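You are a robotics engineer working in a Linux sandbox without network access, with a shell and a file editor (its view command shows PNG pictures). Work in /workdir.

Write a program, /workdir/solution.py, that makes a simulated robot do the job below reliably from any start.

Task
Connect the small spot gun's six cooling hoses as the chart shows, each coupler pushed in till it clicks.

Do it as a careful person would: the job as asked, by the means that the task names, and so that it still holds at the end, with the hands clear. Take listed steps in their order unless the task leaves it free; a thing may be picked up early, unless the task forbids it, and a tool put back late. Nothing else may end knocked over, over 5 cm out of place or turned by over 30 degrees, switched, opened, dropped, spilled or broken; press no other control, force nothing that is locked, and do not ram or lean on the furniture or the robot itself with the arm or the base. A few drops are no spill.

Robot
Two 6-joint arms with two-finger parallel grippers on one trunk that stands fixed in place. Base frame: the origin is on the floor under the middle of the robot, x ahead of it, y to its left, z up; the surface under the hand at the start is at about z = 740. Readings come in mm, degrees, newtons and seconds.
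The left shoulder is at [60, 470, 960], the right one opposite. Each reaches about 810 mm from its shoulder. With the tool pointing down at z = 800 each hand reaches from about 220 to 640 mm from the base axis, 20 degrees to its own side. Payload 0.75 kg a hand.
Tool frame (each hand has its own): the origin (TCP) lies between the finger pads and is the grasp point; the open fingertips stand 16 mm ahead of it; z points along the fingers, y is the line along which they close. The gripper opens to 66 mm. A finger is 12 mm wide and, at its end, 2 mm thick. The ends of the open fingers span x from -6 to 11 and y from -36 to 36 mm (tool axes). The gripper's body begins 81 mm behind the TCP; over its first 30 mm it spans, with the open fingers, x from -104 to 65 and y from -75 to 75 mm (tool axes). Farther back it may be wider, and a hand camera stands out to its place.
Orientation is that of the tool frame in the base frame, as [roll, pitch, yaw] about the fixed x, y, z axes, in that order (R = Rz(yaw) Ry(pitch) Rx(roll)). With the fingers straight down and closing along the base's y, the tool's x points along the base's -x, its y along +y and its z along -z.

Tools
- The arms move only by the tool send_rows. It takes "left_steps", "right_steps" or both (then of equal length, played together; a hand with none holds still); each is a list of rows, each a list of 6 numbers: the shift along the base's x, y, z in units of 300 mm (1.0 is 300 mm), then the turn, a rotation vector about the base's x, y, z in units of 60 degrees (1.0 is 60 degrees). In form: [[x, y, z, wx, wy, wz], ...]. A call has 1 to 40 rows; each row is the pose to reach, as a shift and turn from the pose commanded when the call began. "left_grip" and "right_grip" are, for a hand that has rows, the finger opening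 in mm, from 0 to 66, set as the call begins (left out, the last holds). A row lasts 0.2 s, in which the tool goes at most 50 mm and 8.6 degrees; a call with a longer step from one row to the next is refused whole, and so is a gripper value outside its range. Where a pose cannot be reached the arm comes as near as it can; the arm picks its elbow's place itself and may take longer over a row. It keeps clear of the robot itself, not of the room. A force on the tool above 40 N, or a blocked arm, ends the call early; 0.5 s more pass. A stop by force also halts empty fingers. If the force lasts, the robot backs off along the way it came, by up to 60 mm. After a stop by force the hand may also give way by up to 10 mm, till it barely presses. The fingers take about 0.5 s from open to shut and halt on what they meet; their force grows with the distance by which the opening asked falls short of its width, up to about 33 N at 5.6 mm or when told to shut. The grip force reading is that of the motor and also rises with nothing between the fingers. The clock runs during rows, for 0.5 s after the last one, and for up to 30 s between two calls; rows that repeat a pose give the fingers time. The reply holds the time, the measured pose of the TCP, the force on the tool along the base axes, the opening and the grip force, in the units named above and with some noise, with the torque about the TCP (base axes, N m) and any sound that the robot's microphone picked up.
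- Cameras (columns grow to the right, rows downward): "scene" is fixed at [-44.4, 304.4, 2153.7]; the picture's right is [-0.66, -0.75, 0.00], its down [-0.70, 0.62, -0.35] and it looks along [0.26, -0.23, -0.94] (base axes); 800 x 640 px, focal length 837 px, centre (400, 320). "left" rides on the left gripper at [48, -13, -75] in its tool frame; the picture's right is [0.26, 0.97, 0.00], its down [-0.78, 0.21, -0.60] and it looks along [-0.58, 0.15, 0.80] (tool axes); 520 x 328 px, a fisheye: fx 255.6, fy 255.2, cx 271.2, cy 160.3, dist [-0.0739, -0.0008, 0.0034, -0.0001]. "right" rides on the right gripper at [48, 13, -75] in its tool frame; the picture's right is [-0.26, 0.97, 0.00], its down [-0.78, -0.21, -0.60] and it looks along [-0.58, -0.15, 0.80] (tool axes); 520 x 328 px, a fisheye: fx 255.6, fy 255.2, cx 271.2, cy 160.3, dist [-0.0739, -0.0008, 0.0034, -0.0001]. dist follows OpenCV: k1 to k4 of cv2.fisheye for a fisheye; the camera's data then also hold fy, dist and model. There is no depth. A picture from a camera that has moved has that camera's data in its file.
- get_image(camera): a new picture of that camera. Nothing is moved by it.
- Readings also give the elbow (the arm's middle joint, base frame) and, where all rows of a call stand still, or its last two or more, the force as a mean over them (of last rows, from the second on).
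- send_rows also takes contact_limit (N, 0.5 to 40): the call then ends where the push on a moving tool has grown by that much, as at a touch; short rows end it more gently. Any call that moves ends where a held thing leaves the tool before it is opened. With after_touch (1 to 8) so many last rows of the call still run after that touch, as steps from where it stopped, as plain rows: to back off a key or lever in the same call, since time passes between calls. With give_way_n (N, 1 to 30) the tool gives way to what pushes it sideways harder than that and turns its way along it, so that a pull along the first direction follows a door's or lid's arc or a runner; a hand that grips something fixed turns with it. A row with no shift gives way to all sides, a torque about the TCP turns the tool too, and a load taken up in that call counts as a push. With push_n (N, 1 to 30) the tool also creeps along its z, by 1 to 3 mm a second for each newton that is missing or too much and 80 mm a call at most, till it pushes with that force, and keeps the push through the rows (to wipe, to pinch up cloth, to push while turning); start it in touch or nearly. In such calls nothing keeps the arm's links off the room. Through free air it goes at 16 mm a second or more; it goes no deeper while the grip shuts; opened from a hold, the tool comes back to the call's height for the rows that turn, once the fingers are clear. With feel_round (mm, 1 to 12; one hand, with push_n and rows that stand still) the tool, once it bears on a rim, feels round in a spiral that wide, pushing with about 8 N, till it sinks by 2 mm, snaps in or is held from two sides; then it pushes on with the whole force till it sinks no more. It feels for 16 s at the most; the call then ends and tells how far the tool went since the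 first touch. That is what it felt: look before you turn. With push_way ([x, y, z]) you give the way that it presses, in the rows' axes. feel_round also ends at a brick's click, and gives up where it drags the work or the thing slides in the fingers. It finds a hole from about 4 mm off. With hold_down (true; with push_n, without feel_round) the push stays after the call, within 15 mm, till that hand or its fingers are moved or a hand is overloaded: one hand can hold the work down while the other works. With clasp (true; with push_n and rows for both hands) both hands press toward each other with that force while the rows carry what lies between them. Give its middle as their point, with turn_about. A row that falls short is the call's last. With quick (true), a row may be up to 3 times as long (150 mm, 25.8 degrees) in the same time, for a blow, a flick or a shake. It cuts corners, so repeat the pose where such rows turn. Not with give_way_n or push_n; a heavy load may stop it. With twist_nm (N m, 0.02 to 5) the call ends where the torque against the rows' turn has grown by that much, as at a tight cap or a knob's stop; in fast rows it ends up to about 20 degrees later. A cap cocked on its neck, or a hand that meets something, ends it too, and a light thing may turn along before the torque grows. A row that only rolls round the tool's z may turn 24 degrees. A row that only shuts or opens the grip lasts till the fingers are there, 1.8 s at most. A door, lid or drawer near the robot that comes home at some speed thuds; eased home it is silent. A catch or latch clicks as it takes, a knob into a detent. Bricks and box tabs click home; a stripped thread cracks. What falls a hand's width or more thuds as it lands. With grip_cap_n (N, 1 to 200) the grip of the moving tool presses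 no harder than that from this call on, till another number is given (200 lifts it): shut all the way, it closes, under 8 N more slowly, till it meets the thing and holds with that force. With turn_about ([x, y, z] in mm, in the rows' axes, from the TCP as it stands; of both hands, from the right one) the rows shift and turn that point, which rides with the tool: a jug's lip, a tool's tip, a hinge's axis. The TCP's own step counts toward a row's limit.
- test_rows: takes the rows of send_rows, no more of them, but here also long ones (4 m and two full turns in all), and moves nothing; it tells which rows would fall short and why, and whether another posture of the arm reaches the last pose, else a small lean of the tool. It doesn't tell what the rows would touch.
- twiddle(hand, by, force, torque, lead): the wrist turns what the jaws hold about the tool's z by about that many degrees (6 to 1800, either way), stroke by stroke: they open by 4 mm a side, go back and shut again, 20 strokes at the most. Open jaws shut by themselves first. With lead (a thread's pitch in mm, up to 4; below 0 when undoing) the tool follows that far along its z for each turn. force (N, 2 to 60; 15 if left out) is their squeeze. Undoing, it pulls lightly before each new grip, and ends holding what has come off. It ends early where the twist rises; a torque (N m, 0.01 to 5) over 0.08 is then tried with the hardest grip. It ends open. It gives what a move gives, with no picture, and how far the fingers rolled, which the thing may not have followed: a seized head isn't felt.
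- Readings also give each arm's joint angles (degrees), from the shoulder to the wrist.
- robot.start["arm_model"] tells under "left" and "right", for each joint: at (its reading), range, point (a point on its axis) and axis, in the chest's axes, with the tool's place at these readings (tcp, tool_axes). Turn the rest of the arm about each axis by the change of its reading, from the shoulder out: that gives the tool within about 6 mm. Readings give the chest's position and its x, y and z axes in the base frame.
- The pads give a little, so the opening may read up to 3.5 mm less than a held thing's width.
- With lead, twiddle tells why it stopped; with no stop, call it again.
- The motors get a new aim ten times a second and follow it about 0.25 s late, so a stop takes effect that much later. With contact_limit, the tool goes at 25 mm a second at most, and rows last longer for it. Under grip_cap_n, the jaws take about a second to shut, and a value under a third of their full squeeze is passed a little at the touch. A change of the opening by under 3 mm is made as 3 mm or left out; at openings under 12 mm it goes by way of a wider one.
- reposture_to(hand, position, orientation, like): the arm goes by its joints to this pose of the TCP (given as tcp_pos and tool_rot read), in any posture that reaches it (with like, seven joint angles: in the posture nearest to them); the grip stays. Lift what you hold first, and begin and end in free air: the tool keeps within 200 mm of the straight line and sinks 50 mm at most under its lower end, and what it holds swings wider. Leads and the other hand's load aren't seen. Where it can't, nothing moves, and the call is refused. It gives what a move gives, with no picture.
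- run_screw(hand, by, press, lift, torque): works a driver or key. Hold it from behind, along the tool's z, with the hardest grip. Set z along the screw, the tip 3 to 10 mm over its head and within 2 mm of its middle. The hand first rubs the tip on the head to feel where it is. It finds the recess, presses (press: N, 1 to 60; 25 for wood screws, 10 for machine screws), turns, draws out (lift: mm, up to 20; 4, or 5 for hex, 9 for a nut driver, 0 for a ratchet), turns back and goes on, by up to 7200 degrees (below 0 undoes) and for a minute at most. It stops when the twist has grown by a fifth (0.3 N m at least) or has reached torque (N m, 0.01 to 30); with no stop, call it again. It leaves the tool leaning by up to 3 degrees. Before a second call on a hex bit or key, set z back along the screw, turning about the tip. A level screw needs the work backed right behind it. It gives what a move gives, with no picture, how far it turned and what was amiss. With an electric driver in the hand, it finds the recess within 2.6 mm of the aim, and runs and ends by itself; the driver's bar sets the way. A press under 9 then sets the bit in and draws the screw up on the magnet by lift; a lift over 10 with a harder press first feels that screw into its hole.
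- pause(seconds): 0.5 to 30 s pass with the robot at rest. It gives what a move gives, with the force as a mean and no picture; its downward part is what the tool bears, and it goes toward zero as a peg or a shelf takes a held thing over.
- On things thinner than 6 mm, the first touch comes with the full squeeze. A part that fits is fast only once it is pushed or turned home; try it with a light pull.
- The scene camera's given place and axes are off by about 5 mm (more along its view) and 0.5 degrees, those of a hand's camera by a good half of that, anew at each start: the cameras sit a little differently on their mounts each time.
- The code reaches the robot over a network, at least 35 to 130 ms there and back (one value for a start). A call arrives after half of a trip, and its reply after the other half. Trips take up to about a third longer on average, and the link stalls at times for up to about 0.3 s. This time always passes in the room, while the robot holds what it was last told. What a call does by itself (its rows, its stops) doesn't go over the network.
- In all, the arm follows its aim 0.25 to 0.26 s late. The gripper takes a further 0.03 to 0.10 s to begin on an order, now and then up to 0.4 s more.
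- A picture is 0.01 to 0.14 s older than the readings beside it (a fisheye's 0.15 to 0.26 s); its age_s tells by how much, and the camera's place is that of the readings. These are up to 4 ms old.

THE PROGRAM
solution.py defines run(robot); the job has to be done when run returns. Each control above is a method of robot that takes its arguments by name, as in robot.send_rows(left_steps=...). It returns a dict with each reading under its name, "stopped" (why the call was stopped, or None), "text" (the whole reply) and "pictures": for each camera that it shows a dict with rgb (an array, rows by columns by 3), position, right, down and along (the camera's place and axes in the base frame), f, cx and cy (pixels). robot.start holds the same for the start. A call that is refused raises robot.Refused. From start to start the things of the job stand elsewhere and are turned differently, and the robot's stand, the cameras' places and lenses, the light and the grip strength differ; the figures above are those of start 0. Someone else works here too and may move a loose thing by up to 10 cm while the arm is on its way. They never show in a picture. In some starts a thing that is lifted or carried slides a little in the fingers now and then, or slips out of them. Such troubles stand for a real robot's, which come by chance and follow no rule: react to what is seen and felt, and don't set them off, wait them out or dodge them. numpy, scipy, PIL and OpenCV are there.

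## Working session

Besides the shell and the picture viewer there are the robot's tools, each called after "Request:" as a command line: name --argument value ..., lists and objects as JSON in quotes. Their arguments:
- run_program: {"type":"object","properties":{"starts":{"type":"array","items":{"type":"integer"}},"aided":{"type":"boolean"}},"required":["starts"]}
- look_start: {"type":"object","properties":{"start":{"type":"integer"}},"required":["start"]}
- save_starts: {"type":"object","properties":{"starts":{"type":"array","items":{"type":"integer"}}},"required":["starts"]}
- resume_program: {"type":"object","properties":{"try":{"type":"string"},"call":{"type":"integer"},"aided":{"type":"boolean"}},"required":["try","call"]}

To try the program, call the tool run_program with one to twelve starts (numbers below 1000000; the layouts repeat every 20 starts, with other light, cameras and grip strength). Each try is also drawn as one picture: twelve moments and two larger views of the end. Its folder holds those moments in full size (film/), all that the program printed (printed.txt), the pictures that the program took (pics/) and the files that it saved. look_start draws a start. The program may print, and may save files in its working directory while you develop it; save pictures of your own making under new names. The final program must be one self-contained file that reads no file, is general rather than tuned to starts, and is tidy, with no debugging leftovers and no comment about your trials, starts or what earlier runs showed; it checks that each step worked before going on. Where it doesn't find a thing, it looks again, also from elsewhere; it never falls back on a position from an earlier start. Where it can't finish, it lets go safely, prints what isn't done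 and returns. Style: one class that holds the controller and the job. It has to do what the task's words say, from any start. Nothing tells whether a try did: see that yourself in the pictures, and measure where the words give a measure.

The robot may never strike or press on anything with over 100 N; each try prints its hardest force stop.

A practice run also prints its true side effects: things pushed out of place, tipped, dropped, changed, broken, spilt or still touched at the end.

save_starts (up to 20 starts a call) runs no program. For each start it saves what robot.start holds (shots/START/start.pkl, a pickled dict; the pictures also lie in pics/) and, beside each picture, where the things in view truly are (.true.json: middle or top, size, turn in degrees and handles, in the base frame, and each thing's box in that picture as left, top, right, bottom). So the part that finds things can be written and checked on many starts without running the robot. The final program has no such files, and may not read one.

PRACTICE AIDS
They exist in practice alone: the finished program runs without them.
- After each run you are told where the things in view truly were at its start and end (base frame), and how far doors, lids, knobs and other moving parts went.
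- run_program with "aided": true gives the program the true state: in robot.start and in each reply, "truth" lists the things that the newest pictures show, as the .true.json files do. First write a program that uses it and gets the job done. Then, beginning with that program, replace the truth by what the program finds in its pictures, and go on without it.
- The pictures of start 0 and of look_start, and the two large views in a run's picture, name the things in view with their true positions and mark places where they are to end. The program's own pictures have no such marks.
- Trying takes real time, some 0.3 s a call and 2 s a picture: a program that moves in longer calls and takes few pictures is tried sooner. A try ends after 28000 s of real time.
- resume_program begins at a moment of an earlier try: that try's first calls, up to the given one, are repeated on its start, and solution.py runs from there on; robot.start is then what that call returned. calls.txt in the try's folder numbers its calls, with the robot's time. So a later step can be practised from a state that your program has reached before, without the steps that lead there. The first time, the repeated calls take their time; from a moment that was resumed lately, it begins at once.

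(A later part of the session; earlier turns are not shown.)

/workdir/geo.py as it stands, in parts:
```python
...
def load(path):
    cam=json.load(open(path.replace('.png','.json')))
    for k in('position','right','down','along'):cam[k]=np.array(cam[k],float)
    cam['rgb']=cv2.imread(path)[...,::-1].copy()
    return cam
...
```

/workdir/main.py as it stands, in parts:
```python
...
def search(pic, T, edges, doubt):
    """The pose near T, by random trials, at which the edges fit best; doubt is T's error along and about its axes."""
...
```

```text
truly, at the start (base frame, mm): blue cooling hose middle [250.0, -7.0, 745.0]; blue hose coupler middle [246.0, 243.0, 748.0], turned 1.0 degrees; blue hose coupler middle [254.0, -257.0, 748.0], turned 1.0 degrees; blue cooling hose middle [281.0, 139.0, 745.0]; blue hose coupler middle [305.0, 388.0, 748.0], turned -8.0 degrees; blue hose coupler middle [266.0, -110.0, 748.0], turned -6.0 degrees; blue cooling hose middle [403.0, -49.0, 751.0]; blue hose coupler middle [478.0, 186.0, 749.0], turned 160.0 degrees; blue hose coupler middle [393.0, -294.0, 748.0], turned 8.0 degrees; red cooling hose middle [370.0, 208.0, 745.0]; red hose coupler middle [366.0, 458.0, 748.0], turned -1.0 degrees; red hose coupler middle [405.0, -38.0, 748.0], turned 18.0 degrees; red cooling hose middle [477.0, -25.0, 745.0]; red hose coupler middle [453.0, 224.0, 748.0], turned 17.0 degrees; red hose coupler middle [500.0, -274.0, 748.0], turned 10.0 degrees; red cooling hose middle [435.0, 210.0, 745.0]
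truly, at the end (base frame, mm): blue cooling hose middle [237.0, -10.0, 745.0]; blue hose coupler middle [245.0, 239.0, 749.0], turned -9.0 degrees; blue hose coupler middle [264.0, -258.0, 749.0], turned -171.0 degrees; blue cooling hose middle [348.0, 50.0, 784.0]; blue hose coupler middle [472.0, 154.0, 802.0], turned -84.0 degrees; blue hose coupler middle [472.0, -55.0, 802.0], turned -88.0 degrees; blue cooling hose middle [364.0, -34.0, 781.0]; blue hose coupler middle [472.0, 118.0, 802.0], turned 90.0 degrees; blue hose coupler middle [472.0, -185.0, 802.0], turned 89.0 degrees; red cooling hose middle [352.0, -101.0, 779.0]; red hose coupler middle [472.0, 10.0, 802.0], turned 89.0 degrees; red hose coupler middle [472.0, -221.0, 802.0], turned -91.0 degrees; red cooling hose middle [358.0, 8.0, 772.0]; red hose coupler middle [471.0, -91.0, 802.0], turned 91.0 degrees; red hose coupler middle [472.0, 46.0, 802.0], turned -92.0 degrees; red cooling hose middle [357.0, 197.0, 771.0]
4'], ['5', 'D']] 
== 22 t=851 real=1258 (91, 'left', 'blue', array([255.5, 240.5]), 'yaw', 80, 'behind', 0, 'tilt', 12, 'gc', 33, '->', 'A', 0)
  hover: reg [-18.8 -18.6  -5.5] 0.91 fit [-19.  -19.7  -7.2] [-0.   0.1 -0.9] 0.86
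  near: fit [-19.5 -17.3  -4.9] [ 0.   0.8 -0.9] 0.81
   !! 863.4 left ['left hand out of reach, approached as far as the arm can: row 2 (row 2: the']
   at [-2.5  0.2 12.9] [0.9, -3.0, 5.5]
   !! 864.1 left ['left hand out of reach, approached as far as the arm can: row 1 (row 1: the']
   at [-2.3  0.5 12.4] [1.1, -2.2, 4.8]
   !! 864.9 left ['left hand out of reach, approached as far as the arm can: row 1 (row 1: the']
   at [-2.   0.6 12.4] [0.1, -1.8, 4.5]
  width 12.6 33.0
   !! 867.7 left ['stopped in row 3 (left hand): the held thing left the tool; the commanded p']
  FAILED
  blue [-81, -67, -67, 4] [['2', 'C'], ['E', '3'], [((270, -257), 0.9), ((254, 241), 0.9)]] 
  red [-63, 208, 220, 224] [['6', 'F'], ['B', '4'], ['5', 'D']] 
== 23 t=876 real=1278 (92, 'left', 'blue', array([241.6, 154.8]), 'yaw', 84, 'behind', 80, 'tilt', 20, 'gc', 6, '->', None, array([270.8, 187.6]))
   !! 885.7 left ['left hand out of reach, approached as far as the arm can: row 26 (row 26: t', "stopped in row 26 (left hand): the arm was blocked (arm near the robot's bo"]
  FAILED
  blue [-80, -67, -66, 4] [['2', 'C'], ['E', '3'], [((270, -257), 0.89), ((254, 241), 0.9)]] 
  red [-64, 209, 219, 223] [['6', 'F'], ['B', '4'], ['5', 'D']] 
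== 24 t=894 real=1292 (92, 'right', 'blue', array([ 260.4, -192.7]), 'yaw', -82, 'behind', 65, 'tilt', 20, 'gc', 5, '->', None, array([251.2, -87.5]))
  hover: reg [ -8.7 -10.3  -3.1] 0.89 fit [-10.1 -10.5  -6.5] [ 0.  -0.  -1.7] 1.0
  near: fit [ -9.4 -10.4  -8.7] [-0. -0. -2.] 1.0
   !! 905.9 right ['right hand out of reach, approached as far as the arm can: row 1 (row 1: th']
   at [-7.7 -1.5 22.4] [-0.2, 0.8, 4.9]
   !! 906.7 right ['right hand out of reach, approached as far as the arm can: row 1 (row 1: th']
   at [-7.6 -1.5 22.3] [-0.6, 0.2, 4.9]
   !! 907.5 right ['right hand out of reach, approached as far as the arm can: row 1 (row 1: th']
   at [-7.5 -1.5 22.1] [-1.4, -0.3, 4.9]
  width 0.0 16.4
  FAILED
  blue [-80, -67, -66, 4] [['2', 'C'], ['E', '3'], [((270, -257), 0.9), ((254, 241), 0.9)]] 
  red [-63, 209, 219, 224] [['6', 'F'], ['B', '4'], ['5', 'D']] 
== 25 t=918 real=1313 (93, 'right', 'blue', array([ 258.2, -177.9]), 'yaw', -82, 'behind', 80, 'tilt', 20, 'gc', 6, '->', None, array([250.1, -72.6]))

start 11: the program ran to its end; ended at 1020 s after 567 calls; force stops 30, the hardest at 46 N; side effects: none; picture: runs/018_start11/film.png
truly, at the start (base frame, mm): blue cooling hose middle [285.0, -91.0, 745.0]; blue hose coupler middle [276.0, 159.0, 748.0], turned 2.0 degrees; blue hose coupler middle [295.0, -340.0, 748.0], turned 2.0 degrees; blue cooling hose middle [309.0, -3.0, 745.0]; blue hose coupler middle [307.0, 247.0, 748.0], turned 1.0 degrees; blue hose coupler middle [311.0, -253.0, 748.0], turned 1.0 degrees; blue cooling hose middle [360.0, -57.0, 745.0]; blue hose coupler middle [358.0, 194.0, 748.0], turned 0.0 degrees; blue hose coupler middle [361.0, -307.0, 748.0], turned 0.0 degrees; red cooling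 hose middle [397.0, 20.0, 745.0]; red hose coupler middle [418.0, 269.0, 748.0], turned -4.0 degrees; red hose coupler middle [376.0, -229.0, 748.0], turned -4.0 degrees; red cooling hose middle [480.0, -134.0, 745.0]; red hose coupler middle [525.0, 111.0, 748.0], turned -12.0 degrees; red hose coupler middle [418.0, -376.0, 748.0], turned -16.0 degrees; red cooling hose middle [488.0, -43.0, 748.0]
truly, at the end (base frame, mm): blue cooling hose middle [412.0, -183.0, 789.0]; blue hose coupler middle [521.0, -32.0, 802.0], turned 89.0 degrees; blue hose coupler middle [522.0, -335.0, 802.0], turned 89.0 degrees; blue cooling hose middle [407.0, 138.0, 794.0]; blue hose coupler middle [522.0, 206.0, 802.0], turned -115.0 degrees; blue hose coupler middle [522.0, 40.0, 802.0], turned 91.0 degrees; blue cooling hose middle [398.0, -101.0, 781.0]; blue hose coupler middle [522.0, 4.0, 802.0], turned -90.0 degrees; blue hose coupler middle [521.0, -205.0, 802.0], turned -98.0 degrees; red cooling hose middle [408.0, 39.0, 771.0]; red hose coupler middle [522.0, 170.0, 802.0], turned -69.0 degrees; red hose coupler middle [522.0, -68.0, 802.0], turned -89.0 degrees; red cooling hose middle [403.0, -144.0, 777.0]; red hose coupler middle [522.0, -104.0, 802.0], turned -90.0 degrees; red hose coupler middle [522.0, -241.0, 802.0], turned -173.0 degrees; red cooling hose middle [489.0, -39.0, 745.0]
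ce on the tool passed its limit at 40']
   press 13 [ 9.8  0.3 -0.5] [0.0, -0.7, 0.8] STOP 
   !! 985.0 right ['stopped in row 2 (right hand): the force on the tool passed its limit at 40']
   press 30 [10.2  0.5 -0.7] [2.6, 3.1, 1.0] STOP 
   !! 986.4 right ['stopped in row 2 (right hand): the force on the tool passed its limit at 40']
   press 13 [10.3  0.5 -0.7] [-1.1, -0.7, 0.9] STOP 
   !! 987.6 right ['stopped in row 3 (right hand): the force on the tool passed its limit at 40']
   press 38 [14.5  0.6 -1.3] [12.9, 14.8, 0.8] STOP 
   press 13 [14.7  0.2 -1.3] [-22.0, -15.0, 2.9]  
   !! 989.8 right ['stopped in row 3 (right hand): the force on the tool passed its limit at 40']
   press 46 [15.3  0.5 -1.3] [4.2, 4.1, 1.0] STOP 
   !! 991.9 right ['stopped in row 3 (right hand): the force on the tool passed its limit at 40']
   !! 993.2 right ['stopped in row 4 (right hand): the force on the tool passed its limit at 40']
  sight: slip [-5.2  0.3  1.7] [0.  0.5 1.4] 0.62 socket [-1.   1.9  1.3] [ 0.3 -0.1  0.3] 43 tip [12.   0.2  0.7]
   !! 994.6 right ['stopped in row 3 (right hand): the force on the tool passed its limit at 41']
   !! 995.8 right ['stopped in row 4 (right hand): the force on the tool passed its limit at 41']
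  sight: slip [-3.8  0.3  1.1] [-0.   2.1  2.1] 0.62 socket [-1.2  1.3  1.2] [-0.2 -0.  -0. ] 41 tip [11.4  0.6  0.5]
   press 1 [12.2  0.7 -0. ] [-20.2, -19.7, 4.6]  
   press 4 [12.4  0.8 -0.3] [-23.9, -21.5, 5.7]  
   press 8 [12.4  0.7 -0.4] [-26.5, -21.8, 4.8]  
   !! 1000.0 right ['stopped in row 2 (right hand): the force on the tool passed its limit at 40']
   press 13 [12.   1.5 -0.4] [1.4, 2.0, 1.2] STOP 
   !! 1001.3 right ['stopped in row 3 (right hand): the force on the tool passed its limit at 40']
   press 30 [14.1  1.5 -0.9] [12.0, 15.3, 2.1] STOP SNAP
  blue [-74, 202, 214, 215] [['C', '2'], ['E', '3'], ['A', '1']] 
  red [-37, -37, -23, 22] [['B', '4'], ['D', '5'], [((466, -286), 0.89)]] 
== 22 t=1011 real=1505 None
  blue [-75, 202, 214, 214] [['C', '2'], ['E', '3'], ['A', '1']] 
  red [-36, -36, -23, 22] [['B', '4'], ['D', '5'], [((466, -286), 0.89)]] 
== 23 t=1011 real=1510 None
  blue [-75, 202, 214, 214] [['C', '2'], ['E', '3'], ['A', '1']] 
  red [-37, -37, -23, 22] [['B', '4'], ['D', '5'], [((466, -286), 0.89)]] 
== 24 t=1011 real=1515 None
  blue [-74, 202, 214, 215] [['E', '3'], ['C', '2'], ['A', '1']] 
  red [-37, -36, -23, 22] [['B', '4'], ['D', '5'], [((466, -286), 0.89)]] 
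== 25 t=1011 real=1521 None
```

```bash
cd /workdir && cat > summ.py <<'EOF'
import sys,re,glob,os
for d in sys.argv[1:]:
    f=d+'/dbg.txt' if os.path.exists(d+'/dbg.txt') else d+'/printed.txt'
    out=[]
    for c in open(f).read().split('\n== ')[1:]:
        h=c.split('\n')[0];n=h.split()[0]
        m=re.search(r"\((\d+), '(.)\w+', '(.)\w+', array\(\[ *([-\d.]+) *, *([-\d.]+) *\]\).*'behind', (\d+).*'->', (\S+),",h)
        if not m: out.append(n+':none');continue
        s='%s:%s%s(%.0f,%.0f)%s>%s'%(n,m[2].upper(),m[3],float(m[4]),float(m[5]),'' if m[6]=='0' else 'h'+m[6],m[7].strip("'").replace('None','~'))
        k=len(re.findall('press 1 ',c));s+='x%d'%k if k>1 else ''
        if 'FAILED' in c:
            s+=' F['+('body' if "robot's b" in c else 'reach' if 'out of reach' in c else 'force' if 'force on' in c and not k else 'left' if 'left the tool' in c else 'plug' if k else 'sight' if 'sight' in c else 'grip' if 'width' in c else 'look')+']'
        out.append(s)
    print(d.split('_')[-1],' '.join(out));print()
EOF
python3 summ.py $(ls -d runs/018_start? runs/018_start1?); python3 - <<'EOF'
import pickle,collections,re,glob
C=collections.Counter()
for f in glob.glob('/workdir/runs/018*/log.pkl'):
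    for e in pickle.load(open(f,'rb'))['log']:
        for l in e[4]['text'].split('\n'):
            if 'reach' in l or 'blocked' in l or 'left the' in l or l.startswith('heard'): C[re.sub(r'[-\d.]+','#',l)[:330]]+=1
for k,v in C.most_common(12):print(v,k)
EOF
```

```text
start0 1:Rr(342,-360)>D 2:Rr(396,40)h95>~ 3:Rr(391,34)>5 4:Lr(405,376)>~ 5:Lr(275,362)>B 6:Lr(363,-21)h125>~ 7:Rr(400,-138)>4 8:Rb(316,-283)>C 9:Lb(298,192)>2 10:Lb(254,276)>A 11:Lb(246,-133)>1 12:Rb(208,-321)>E F[body] 13:Lb(208,178)>3 F[reach] 14:Rb(208,-321)>E F[body] 15:Lb(208,178)>3 F[reach] 16:Lr(334,322)>~ 17:Rr(388,-433)>F 18:Rr(342,-66)>6 19:Rb(208,-321)>E F[body] 20:Lb(208,178)>3 F[reach] 21:Rb(208,-321)>E F[body] 22:Rb(208,178)>3 F[body] 23:Lb(208,178)>3 F[reach] 24:Rb(208,-267)h50>~ F[reach] 25:Lb(208,128)h50>~

start1 1:Lr(398,182)>B 2:Rr(394,-197)>4 3:Rr(364,-178)>D 4:Rr(338,-61)h275>~ 5:Lr(324,241)>5 6:Rb(296,-328)>C 7:Lb(289,76)h80>~ F[grip] 8:Lb(306,168)>2 9:Lb(302,308)>A 10:Lb(264,-125)>1 F[reach] 11:Lb(278,7)h125>~ 12:Lb(296,-23)>1 13:Rb(221,-266)>E F[body] 14:Lb(234,232)>3 F[body] 15:Rb(221,-266)>E F[body] 16:Lb(234,232)>3 F[body] 17:Lb(223,183)h50>~ F[body] 18:Rb(221,-266)>E F[body] 19:Rb(223,-211)h50>~ F[body] 20:Rb(224,-181)h80>~ F[body] 21:Lb(219,153)h80>~ F[body] 22:Lb(234,232)>3 F[body] 23:Lb(224,-151)h110>~ F[body] 24:Lb(218,138)h95>~ F[body] 25:Rb(224,-196)h65>~

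start10 1:Rb(400,-294)>E 2:Rb(376,6)h200>~ 3:Lb(415,109)h65>~ 4:Lb(333,124)>3 5:Rr(507,-275)>~ 6:Lr(306,62)>5 7:Rr(392,-282)>D 8:Lr(452,463)>~ 9:Lr(393,394)>B 10:Lr(356,108)h185>~ 11:Lr(417,-84)>4 12:Lr(330,442)>6x2 13:Rr(327,-134)>F 14:Lb(314,390)>2 15:Rb(274,-145)>C 16:Lb(256,240)>A F[reach] 17:Lb(256,241)>A F[reach] 18:Rb(260,-257)>~ F[reach] 19:Lb(246,184)h50>~ F[body] 20:Lb(244,170)h65>~ F[body] 21:Rb(263,-208)h50>~ F[reach] 22:Lb(256,240)>A F[reach] 23:Lb(242,155)h80>~ F[body] 24:Rb(260,-193)h65>~ F[reach] 25:Rb(258,-178)h80>~

start11 1:Rr(413,-375)>D 2:Rr(449,-66)h185>~ 3:Rr(434,28)>5 4:Lr(412,272)>Bx2 5:Rr(367,-222)>4 F[sight] 6:Rr(369,-220)>4 7:Rb(354,-289)>C 8:Lb(344,182)>2 9:Rb(290,-340)>E F[left] 10:Lb(301,250)>A 11:Lb(310,-31)h140>~ 12:Lb(241,265)h200>~ 13:Lb(246,283)h200>~ 14:Lb(238,247)h200>~ 15:Lb(251,232)h215>~ 16:Lb(251,225)h215>~ 17:Lb(251,219)h215>~ 18:Lb(253,213)h215>~ 19:Lb(240,278)>1 20:Rb(296,-344)>E 21:Rb(285,46)>3x2 22:none 23:none 24:none 25:none

start2 1:Lr(458,348)>~ 2:Lr(391,293)>B 3:Rr(348,-214)>4 4:Lb(347,326)>A 5:Rb(291,-152)>1 F[left] 6:Lb(418,28)h65>~ F[grip] 7:Lb(389,28)h95>~ F[look] 8:Lb(359,27)h125>~ F[grip] 9:Rb(405,26)h80>~ F[look] 10:Lb(344,32)h140>~ 11:Lb(406,47)h80>~ F[look] 12:Lb(391,52)h95>~ F[grip] 13:Lb(364,63)h125>~ F[grip] 14:Lb(350,70)h140>~ F[grip] 15:Lb(338,80)h155>~ F[grip] 16:Lb(389,50)h95>~ F[grip] 17:Lb(376,57)h110>~ F[grip] 18:Lb(350,71)h140>~ F[grip] 19:Lb(408,44)h80>~ F[grip] 20:Lb(334,82)h170>~ F[look] 21:Lb(423,39)h65>~ F[grip] 22:Lb(423,38)h65>~ F[grip] 23:Lb(390,50)h95>~ F[grip] 24:Lb(368,59)h125>~ F[look] 25:Lb(408,43)h80>~

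start3 1:Rb(390,-352)>C 2:Rb(383,-79)h230>~ 3:Lb(394,70)>2 4:Rr(403,-197)>~ 5:Rr(391,-234)>D F[plug] 6:Rr(327,-288)>D 7:Lr(364,196)>5 F[left] 8:Lr(360,203)>5 9:Lb(370,390)>A 10:Lb(260,-104)>1 F[reach] 11:Lb(257,-47)h50>~ 12:Lb(300,35)>1 13:Lr(382,238)>B 14:Lr(334,-28)h155>~ 15:Lr(318,24)>4 16:Rb(225,-323)>E F[body] 17:Lb(230,175)>3 F[reach] 18:Lr(386,143)h245>~ 19:Rr(328,158)>F 20:Rr(350,-100)h200>~ F[grip] 21:Lr(365,102)>~ 22:Rr(254,8)>6 F[reach] 23:Rr(249,10)>6 F[reach] 24:Rr(248,11)>6 F[body] 25:Rr(258,-206)h215>~

start4 1:Rr(305,-302)>D 2:Rr(405,65)h110>~ 3:Rr(400,112)>5 4:Lb(306,90)>2 5:Rb(380,-338)>C 6:Rb(267,-274)>E 7:Rb(224,100)>3 F[reach] 8:Rb(216,98)>3 F[body] 9:Rb(216,98)>3 F[reach] 10:Rb(216,98)>3 F[body] 11:Lb(230,42)h50>~ F[body] 12:Rb(300,-155)h260>~ 13:Rb(209,-253)h215>~ 14:Rb(226,-608)h50>~ F[look] 15:Rb(211,-311)h215>~ F[look] 16:Rb(240,-311)h245>~ F[grip] 17:Rb(255,-306)h260>~ 18:Rb(208,-292)h215>~ F[look] 19:Rb(238,-293)h245>~ 20:Rb(208,-268)h215>~ 21:Rb(208,-276)h215>~ F[look] 22:Rb(237,-284)h245>~ 23:Rb(232,-581)h65>~ F[force] 24:Rb(212,-603)h50>~ F[force] 25:Rb(234,-565)h95>~

start5 1:Rr(423,-354)>D 2:Rr(417,-66)h245>~ 3:Rr(366,-416)h50>~ 4:Rr(460,-326)>5 5:Lr(436,151)>~ 6:Lr(348,338)>B 7:Rr(437,-64)h50>~ 8:Lr(372,-86)>4 F[look] 9:Lr(372,-86)>4 F[look] 10:Lr(328,162)h245>~ 11:Rr(380,-157)>~ F[left] 12:Rr(389,-97)h50>~ 13:Rr(436,-68)>~ 14:Lr(327,-5)>4 F[sight] 15:Lr(332,-28)>4 16:Rb(279,-296)>C 17:Lb(370,182)>2 18:Rb(344,-282)>E 19:Lb(348,161)>3 F[grip] 20:Lb(350,160)>3 F[sight] 21:Lb(350,158)>3 F[grip] 22:Lb(356,158)>3 F[left] 23:Lb(347,22)h140>~ 24:Lb(368,151)>3 25:Lb(268,378)>A

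start6 1:Rb(314,-295)>C 2:Rb(381,1)h170>~ 3:Lb(404,130)h80>~ 4:Lb(384,139)>2x2 5:Lr(290,308)>B 6:Rr(318,-166)>4 7:Lr(308,283)>5 8:Rr(384,-264)>D 9:Lb(250,-127)>1x2 10:Lb(246,430)>A F[reach] 11:Lb(246,430)>A F[reach] 12:Lb(230,376)h50>~ F[body] 13:Lb(246,430)>A F[reach] 14:Lb(228,361)h65>~ F[body] 15:Lb(223,332)h95>~ F[body] 16:Lb(218,317)h110>~ F[body] 17:Lb(218,302)h125>~ F[body] 18:Lb(219,287)h140>~ F[reach] 19:Lb(230,376)h50>~ F[body] 20:Lb(242,201)h230>~ 21:Lb(325,454)h50>~ 22:Lb(403,386)>A 23:Rb(211,-260)>E F[body] 24:Lb(201,238)>3 F[body] 25:Rb(212,-260)>E

start7 1:Lr(356,346)>B 2:Rr(323,-105)h50>~ 3:Rr(350,-54)h50>~ F[look] 4:Rr(341,-42)h65>~ 5:Rr(330,-91)h50>~ F[look] 6:Rr(323,-62)h80>~ 7:Rr(370,-41)h50>~ 8:Rr(349,-79)h50>~ 9:Rr(362,-10)h50>~ F[look] 10:Lr(350,-1)h65>~ 11:Rr(339,-34)h65>~ 12:Rr(322,-63)h80>~ 13:Rr(372,-38)h50>~ 14:Rr(337,-65)h50>~ 15:Lr(348,8)h50>~ 16:Rr(335,-36)h50>~ 17:Rr(328,-72)h65>~ 18:Rr(369,-40)h50>~ F[grip] 19:Rr(355,-33)h65>~ 20:Rr(327,-66)h50>~ 21:Lr(339,8)h80>~ F[force] 22:Lr(327,17)h95>~ 23:Rr(339,-34)h65>~ F[force] 24:Lr(320,-12)h95>~ 25:Lr(355,14)h50>~

start8 1:Lr(398,470)>B 2:Lr(461,75)h80>~ 3:Lr(419,34)>4x2 4:Rr(416,-88)>F F[left] 5:Rb(459,-242)>E 6:Rb(428,-16)h260>~ 7:Rb(409,56)h155>~ 8:Lb(387,118)>3 9:Rr(425,-46)h65>~ 10:Rr(378,-191)>F 11:Rr(425,33)h170>~ 12:Rr(464,42)>6 13:Lb(318,414)>A 14:Lb(328,-16)>1 15:Lb(286,244)>2 16:Rb(288,-206)>C 17:none 18:none 19:none 20:none 21:none 22:none 23:none 24:none 25:none

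start9 1:Lr(364,102)>B 2:Lr(397,-51)h140>~ 3:Rr(404,-103)h50>~ 4:Rr(386,-103)>4 5:Rb(410,-396)>~ 6:Rr(326,-176)>D 7:Lr(270,202)>5 8:Lr(416,358)>~ 9:Rb(283,-385)>E F[force] 10:Lb(234,308)>A F[reach] 11:Rb(284,-385)>Ex2 12:Rb(215,82)>3 F[body] 13:Rb(223,24)h50>~ F[reach] 14:Rb(215,82)>3 F[body] 15:Rb(215,82)>3 F[reach] 16:Rb(226,3)h80>~ F[reach] 17:Lb(212,86)>~ F[body] 18:Lb(220,32)h50>~ F[reach] 19:Lb(226,2)h80>~ 20:Lb(374,86)>3 21:Lb(265,-79)>1 F[sight] 22:Lb(261,92)h170>~ 23:Lb(266,55)>1 24:Lb(360,249)h200>~ 25:Lb(398,278)h65>~

89 heard: snap
69 left hand out of reach, approached as far as the arm can: row # (row #: the arm would meet the robot's body; short by # mm and # degrees)
46 right hand out of reach, approached as far as the arm can: row # (row #: the arm would meet the robot's body; short by # mm and # degrees)
20 stopped in row # (left hand): the arm was blocked (arm near the robot's body); the commanded pose is now the measured one
17 stopped in row # (right hand): the arm was blocked (arm near the robot's body); the commanded pose is now the measured one
4 stopped in row # (left hand): the held thing left the tool; the commanded pose is now the measured one
4 stopped in row # (right hand): the held thing left the tool; the commanded pose is now the measured one
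4 heard: thud
2 left hand out of reach, approached as far as the arm can: row # (row #: the arm is stretched; short by # mm and # degrees)
2 right hand out of reach, approached as far as the arm can: row # (row #: joint # at its end (# is at the shoulder); short by # mm and # degrees)
1 right hand out of reach, approached as far as the arm can: row # (row #: the arm is stretched; short by # mm and # degrees)
1 stopped in row # (right hand): the arm was blocked; the commanded pose is now the measured one
```

```bash
cd /workdir; ls; wc -l main.py debug_tail.py build.py summ.py; cat debug_tail.py; cat build.py
```

```text
Gs.pkl
__pycache__
ba.py
ba2.py
build.py
dbg.py
debug_tail.py
dev.py
fr.py
fr2.py
fr3.py
geo.py
kin.py
main.py
main_v1.py
mont.py
obs.pkl
pics
plot.py
runs
scene.py
sdbg.py
shots
sol_dev.py
solution.py
start0
summ.py
t1.py
t10.py
t11.py
t12.py
t2.py
t3.py
t4.py
t5.py
t6.py
t7.py
t8.py
t9.py
tmp
v
vis.py
 1023 main.py
   50 debug_tail.py
    7 build.py
   14 summ.py
 1094 total


# ---- development only
import time as _time, pickle as _pickle, os as _os
np.set_printoptions(precision=1, suppress=True, linewidth=220)
_D = dict(n=0, log=[], t0=_time.time(), cycle=0, ims=[], limit=LIMIT)
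def DEBUG_FIT(pic, T, edges, support):
    if 'dbg' not in pic:
        pic['dbg'] = cv2.resize(pic['rgb'][..., ::-1], None, fx=2, fy=2, interpolation=cv2.INTER_CUBIC)
        _D['n'] += 1; pic['dbgn'] = _D['n']
    for p, g in zip(pixels(pic, apply(T, edges.points)), support):
        if abs(p).max() < 3000: cv2.circle(pic['dbg'], tuple((p * 2 + .5).round().astype(int).tolist()), 1, (0, 255, 0) if g > .3 else (255, 0, 255), -1)
    cv2.imwrite('f%02d_%03d.jpg' % (_D['cycle'], pic['dbgn']), pic['dbg'])
def DEBUG_SEND(s, hand):
    r = s.reading
    _D['log'].append((_D['cycle'], hand, s.command[hand], s.side[hand], {k: v for k, v in r.items() if k not in ('pictures', 'truth')}))
    odd = [l for l in r['text'].split('\n') if not l.startswith(('left_', 'right_', 'left j', 'right j', 'chest', 't:', 'stops so', 'heard: snap', 'Waits')) and l.strip()]
    if odd: print('   !!', r['t'], hand, [l[:75] for l in odd])
def DEBUG_READINGS(s, colour, readings):
    print(' ', colour, [round(c) for c, _ in readings[:4]], [[e.socket or (tuple(e.pose[:2, 3].round().astype(int).tolist()), round(float(e.score), 2)) for e in h.ends] for h in readings[0][1]], 'DOUBT' * s.in_doubt)
    if colour == 'red': _top(s, None)
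def _top(s, plan):
    S = .8; x1 = s.gun[0, 3] + 70; y1 = s.gun[1, 3] + 420; p = s.scene; c = p['position']
    xs = x1 - np.arange(int(420 * S)) / S; ys = y1 - np.arange(int(1000 * S)) / S
    o = sample(p['rgb'], pixels(p, lattice(xs, ys, [LYING_Z]))).reshape(len(xs), len(ys), 3)[..., ::-1].copy()
    def uv(P):
        P = np.atleast_2d(P); P = c + (P - c) * ((LYING_Z - c[2]) / (P[:, 2] - c[2]))[:, None]
        return np.column_stack([(y1 - P[:, 1]) * S, (x1 - P[:, 0]) * S])
    for k, h in enumerate(s.hoses):
        col = [(0, 255, 255), (0, 255, 0), (255, 255, 255)][k % 3]
        cv2.polylines(o, [(uv(h.path) * 16).astype(np.int32)], False, col, 1, cv2.LINE_AA, 4)
        for e in h.ends: cv2.circle(o, tuple(uv(e.pose[:3, 3])[0].astype(int).tolist()), 10, col, 1, cv2.LINE_AA)
    lab = '%d' % (_D['cycle'] + 1)
    if plan:
        a = uv(plan.grasp.thing[:3, 3])[0].astype(int).tolist()
        b = uv((socket_pose(s.gun, plan.socket) if plan.socket else plan.goal)[:3, 3])[0].astype(int).tolist()
        cv2.arrowedLine(o, a, b, (255, 0, 255), 1, cv2.LINE_AA, tipLength=.05); lab += ' %s %s' % (plan.grasp.hand, plan.socket)
    cv2.putText(o, lab, (3, 18), 0, .6, (0, 255, 255), 2)
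    cv2.imwrite('top%02d.jpg' % (_D['cycle'] + 1), o)
    _pickle.dump(dict(log=_D['log'], state={k: v for k, v in s.__dict__.items() if k not in ('robot', 'reading', 'scene', 'hoses', 'picture')}), open('log.pkl', 'wb'))
    _pickle.dump(dict(state={k: v for k, v in s.__dict__.items() if k not in ('robot', 'reading', 'scene', 'hoses', 'picture', 'gun_balls')}, t=s.reading['t']), open('state%02d.pkl' % (_D['cycle'] + 1), 'wb'))
def DEBUG_PLAN(s, plan):
    _top(s, plan); _D['cycle'] += 1
    g = plan and plan.grasp
    print('== %d t=%.0f real=%.0f' % (_D['cycle'], s.reading['t'], _time.time() - _D['t0']), plan and (round(plan.cost), g.hand, g.colour, g.thing[:2, 3], 'yaw', round(bearing(g.thing[:3, 0])), 'behind', g.behind, 'tilt', round(np.degrees(np.arccos(-g.held[2, 2]))), 'gc', round(g.cost), '->', plan.socket, int(plan.goal) if plan.socket else plan.goal[:2, 3]))
    if _D['cycle'] > _D['limit']: raise _Done
class _Done(Exception): pass
def run(robot):
    try: HoseFitter(robot).run()
    except _Done: pass
import sys,re
s=open('/workdir/main.py').read()
if sys.argv[1]=='final':
    s=''.join(l for l in s.splitlines(True) if not l.rstrip().endswith('#D'))
else:
    s+=open('/workdir/debug_tail.py').read().replace('LIMIT',sys.argv[1])
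open('/workdir/solution.py','w').write(s)
```

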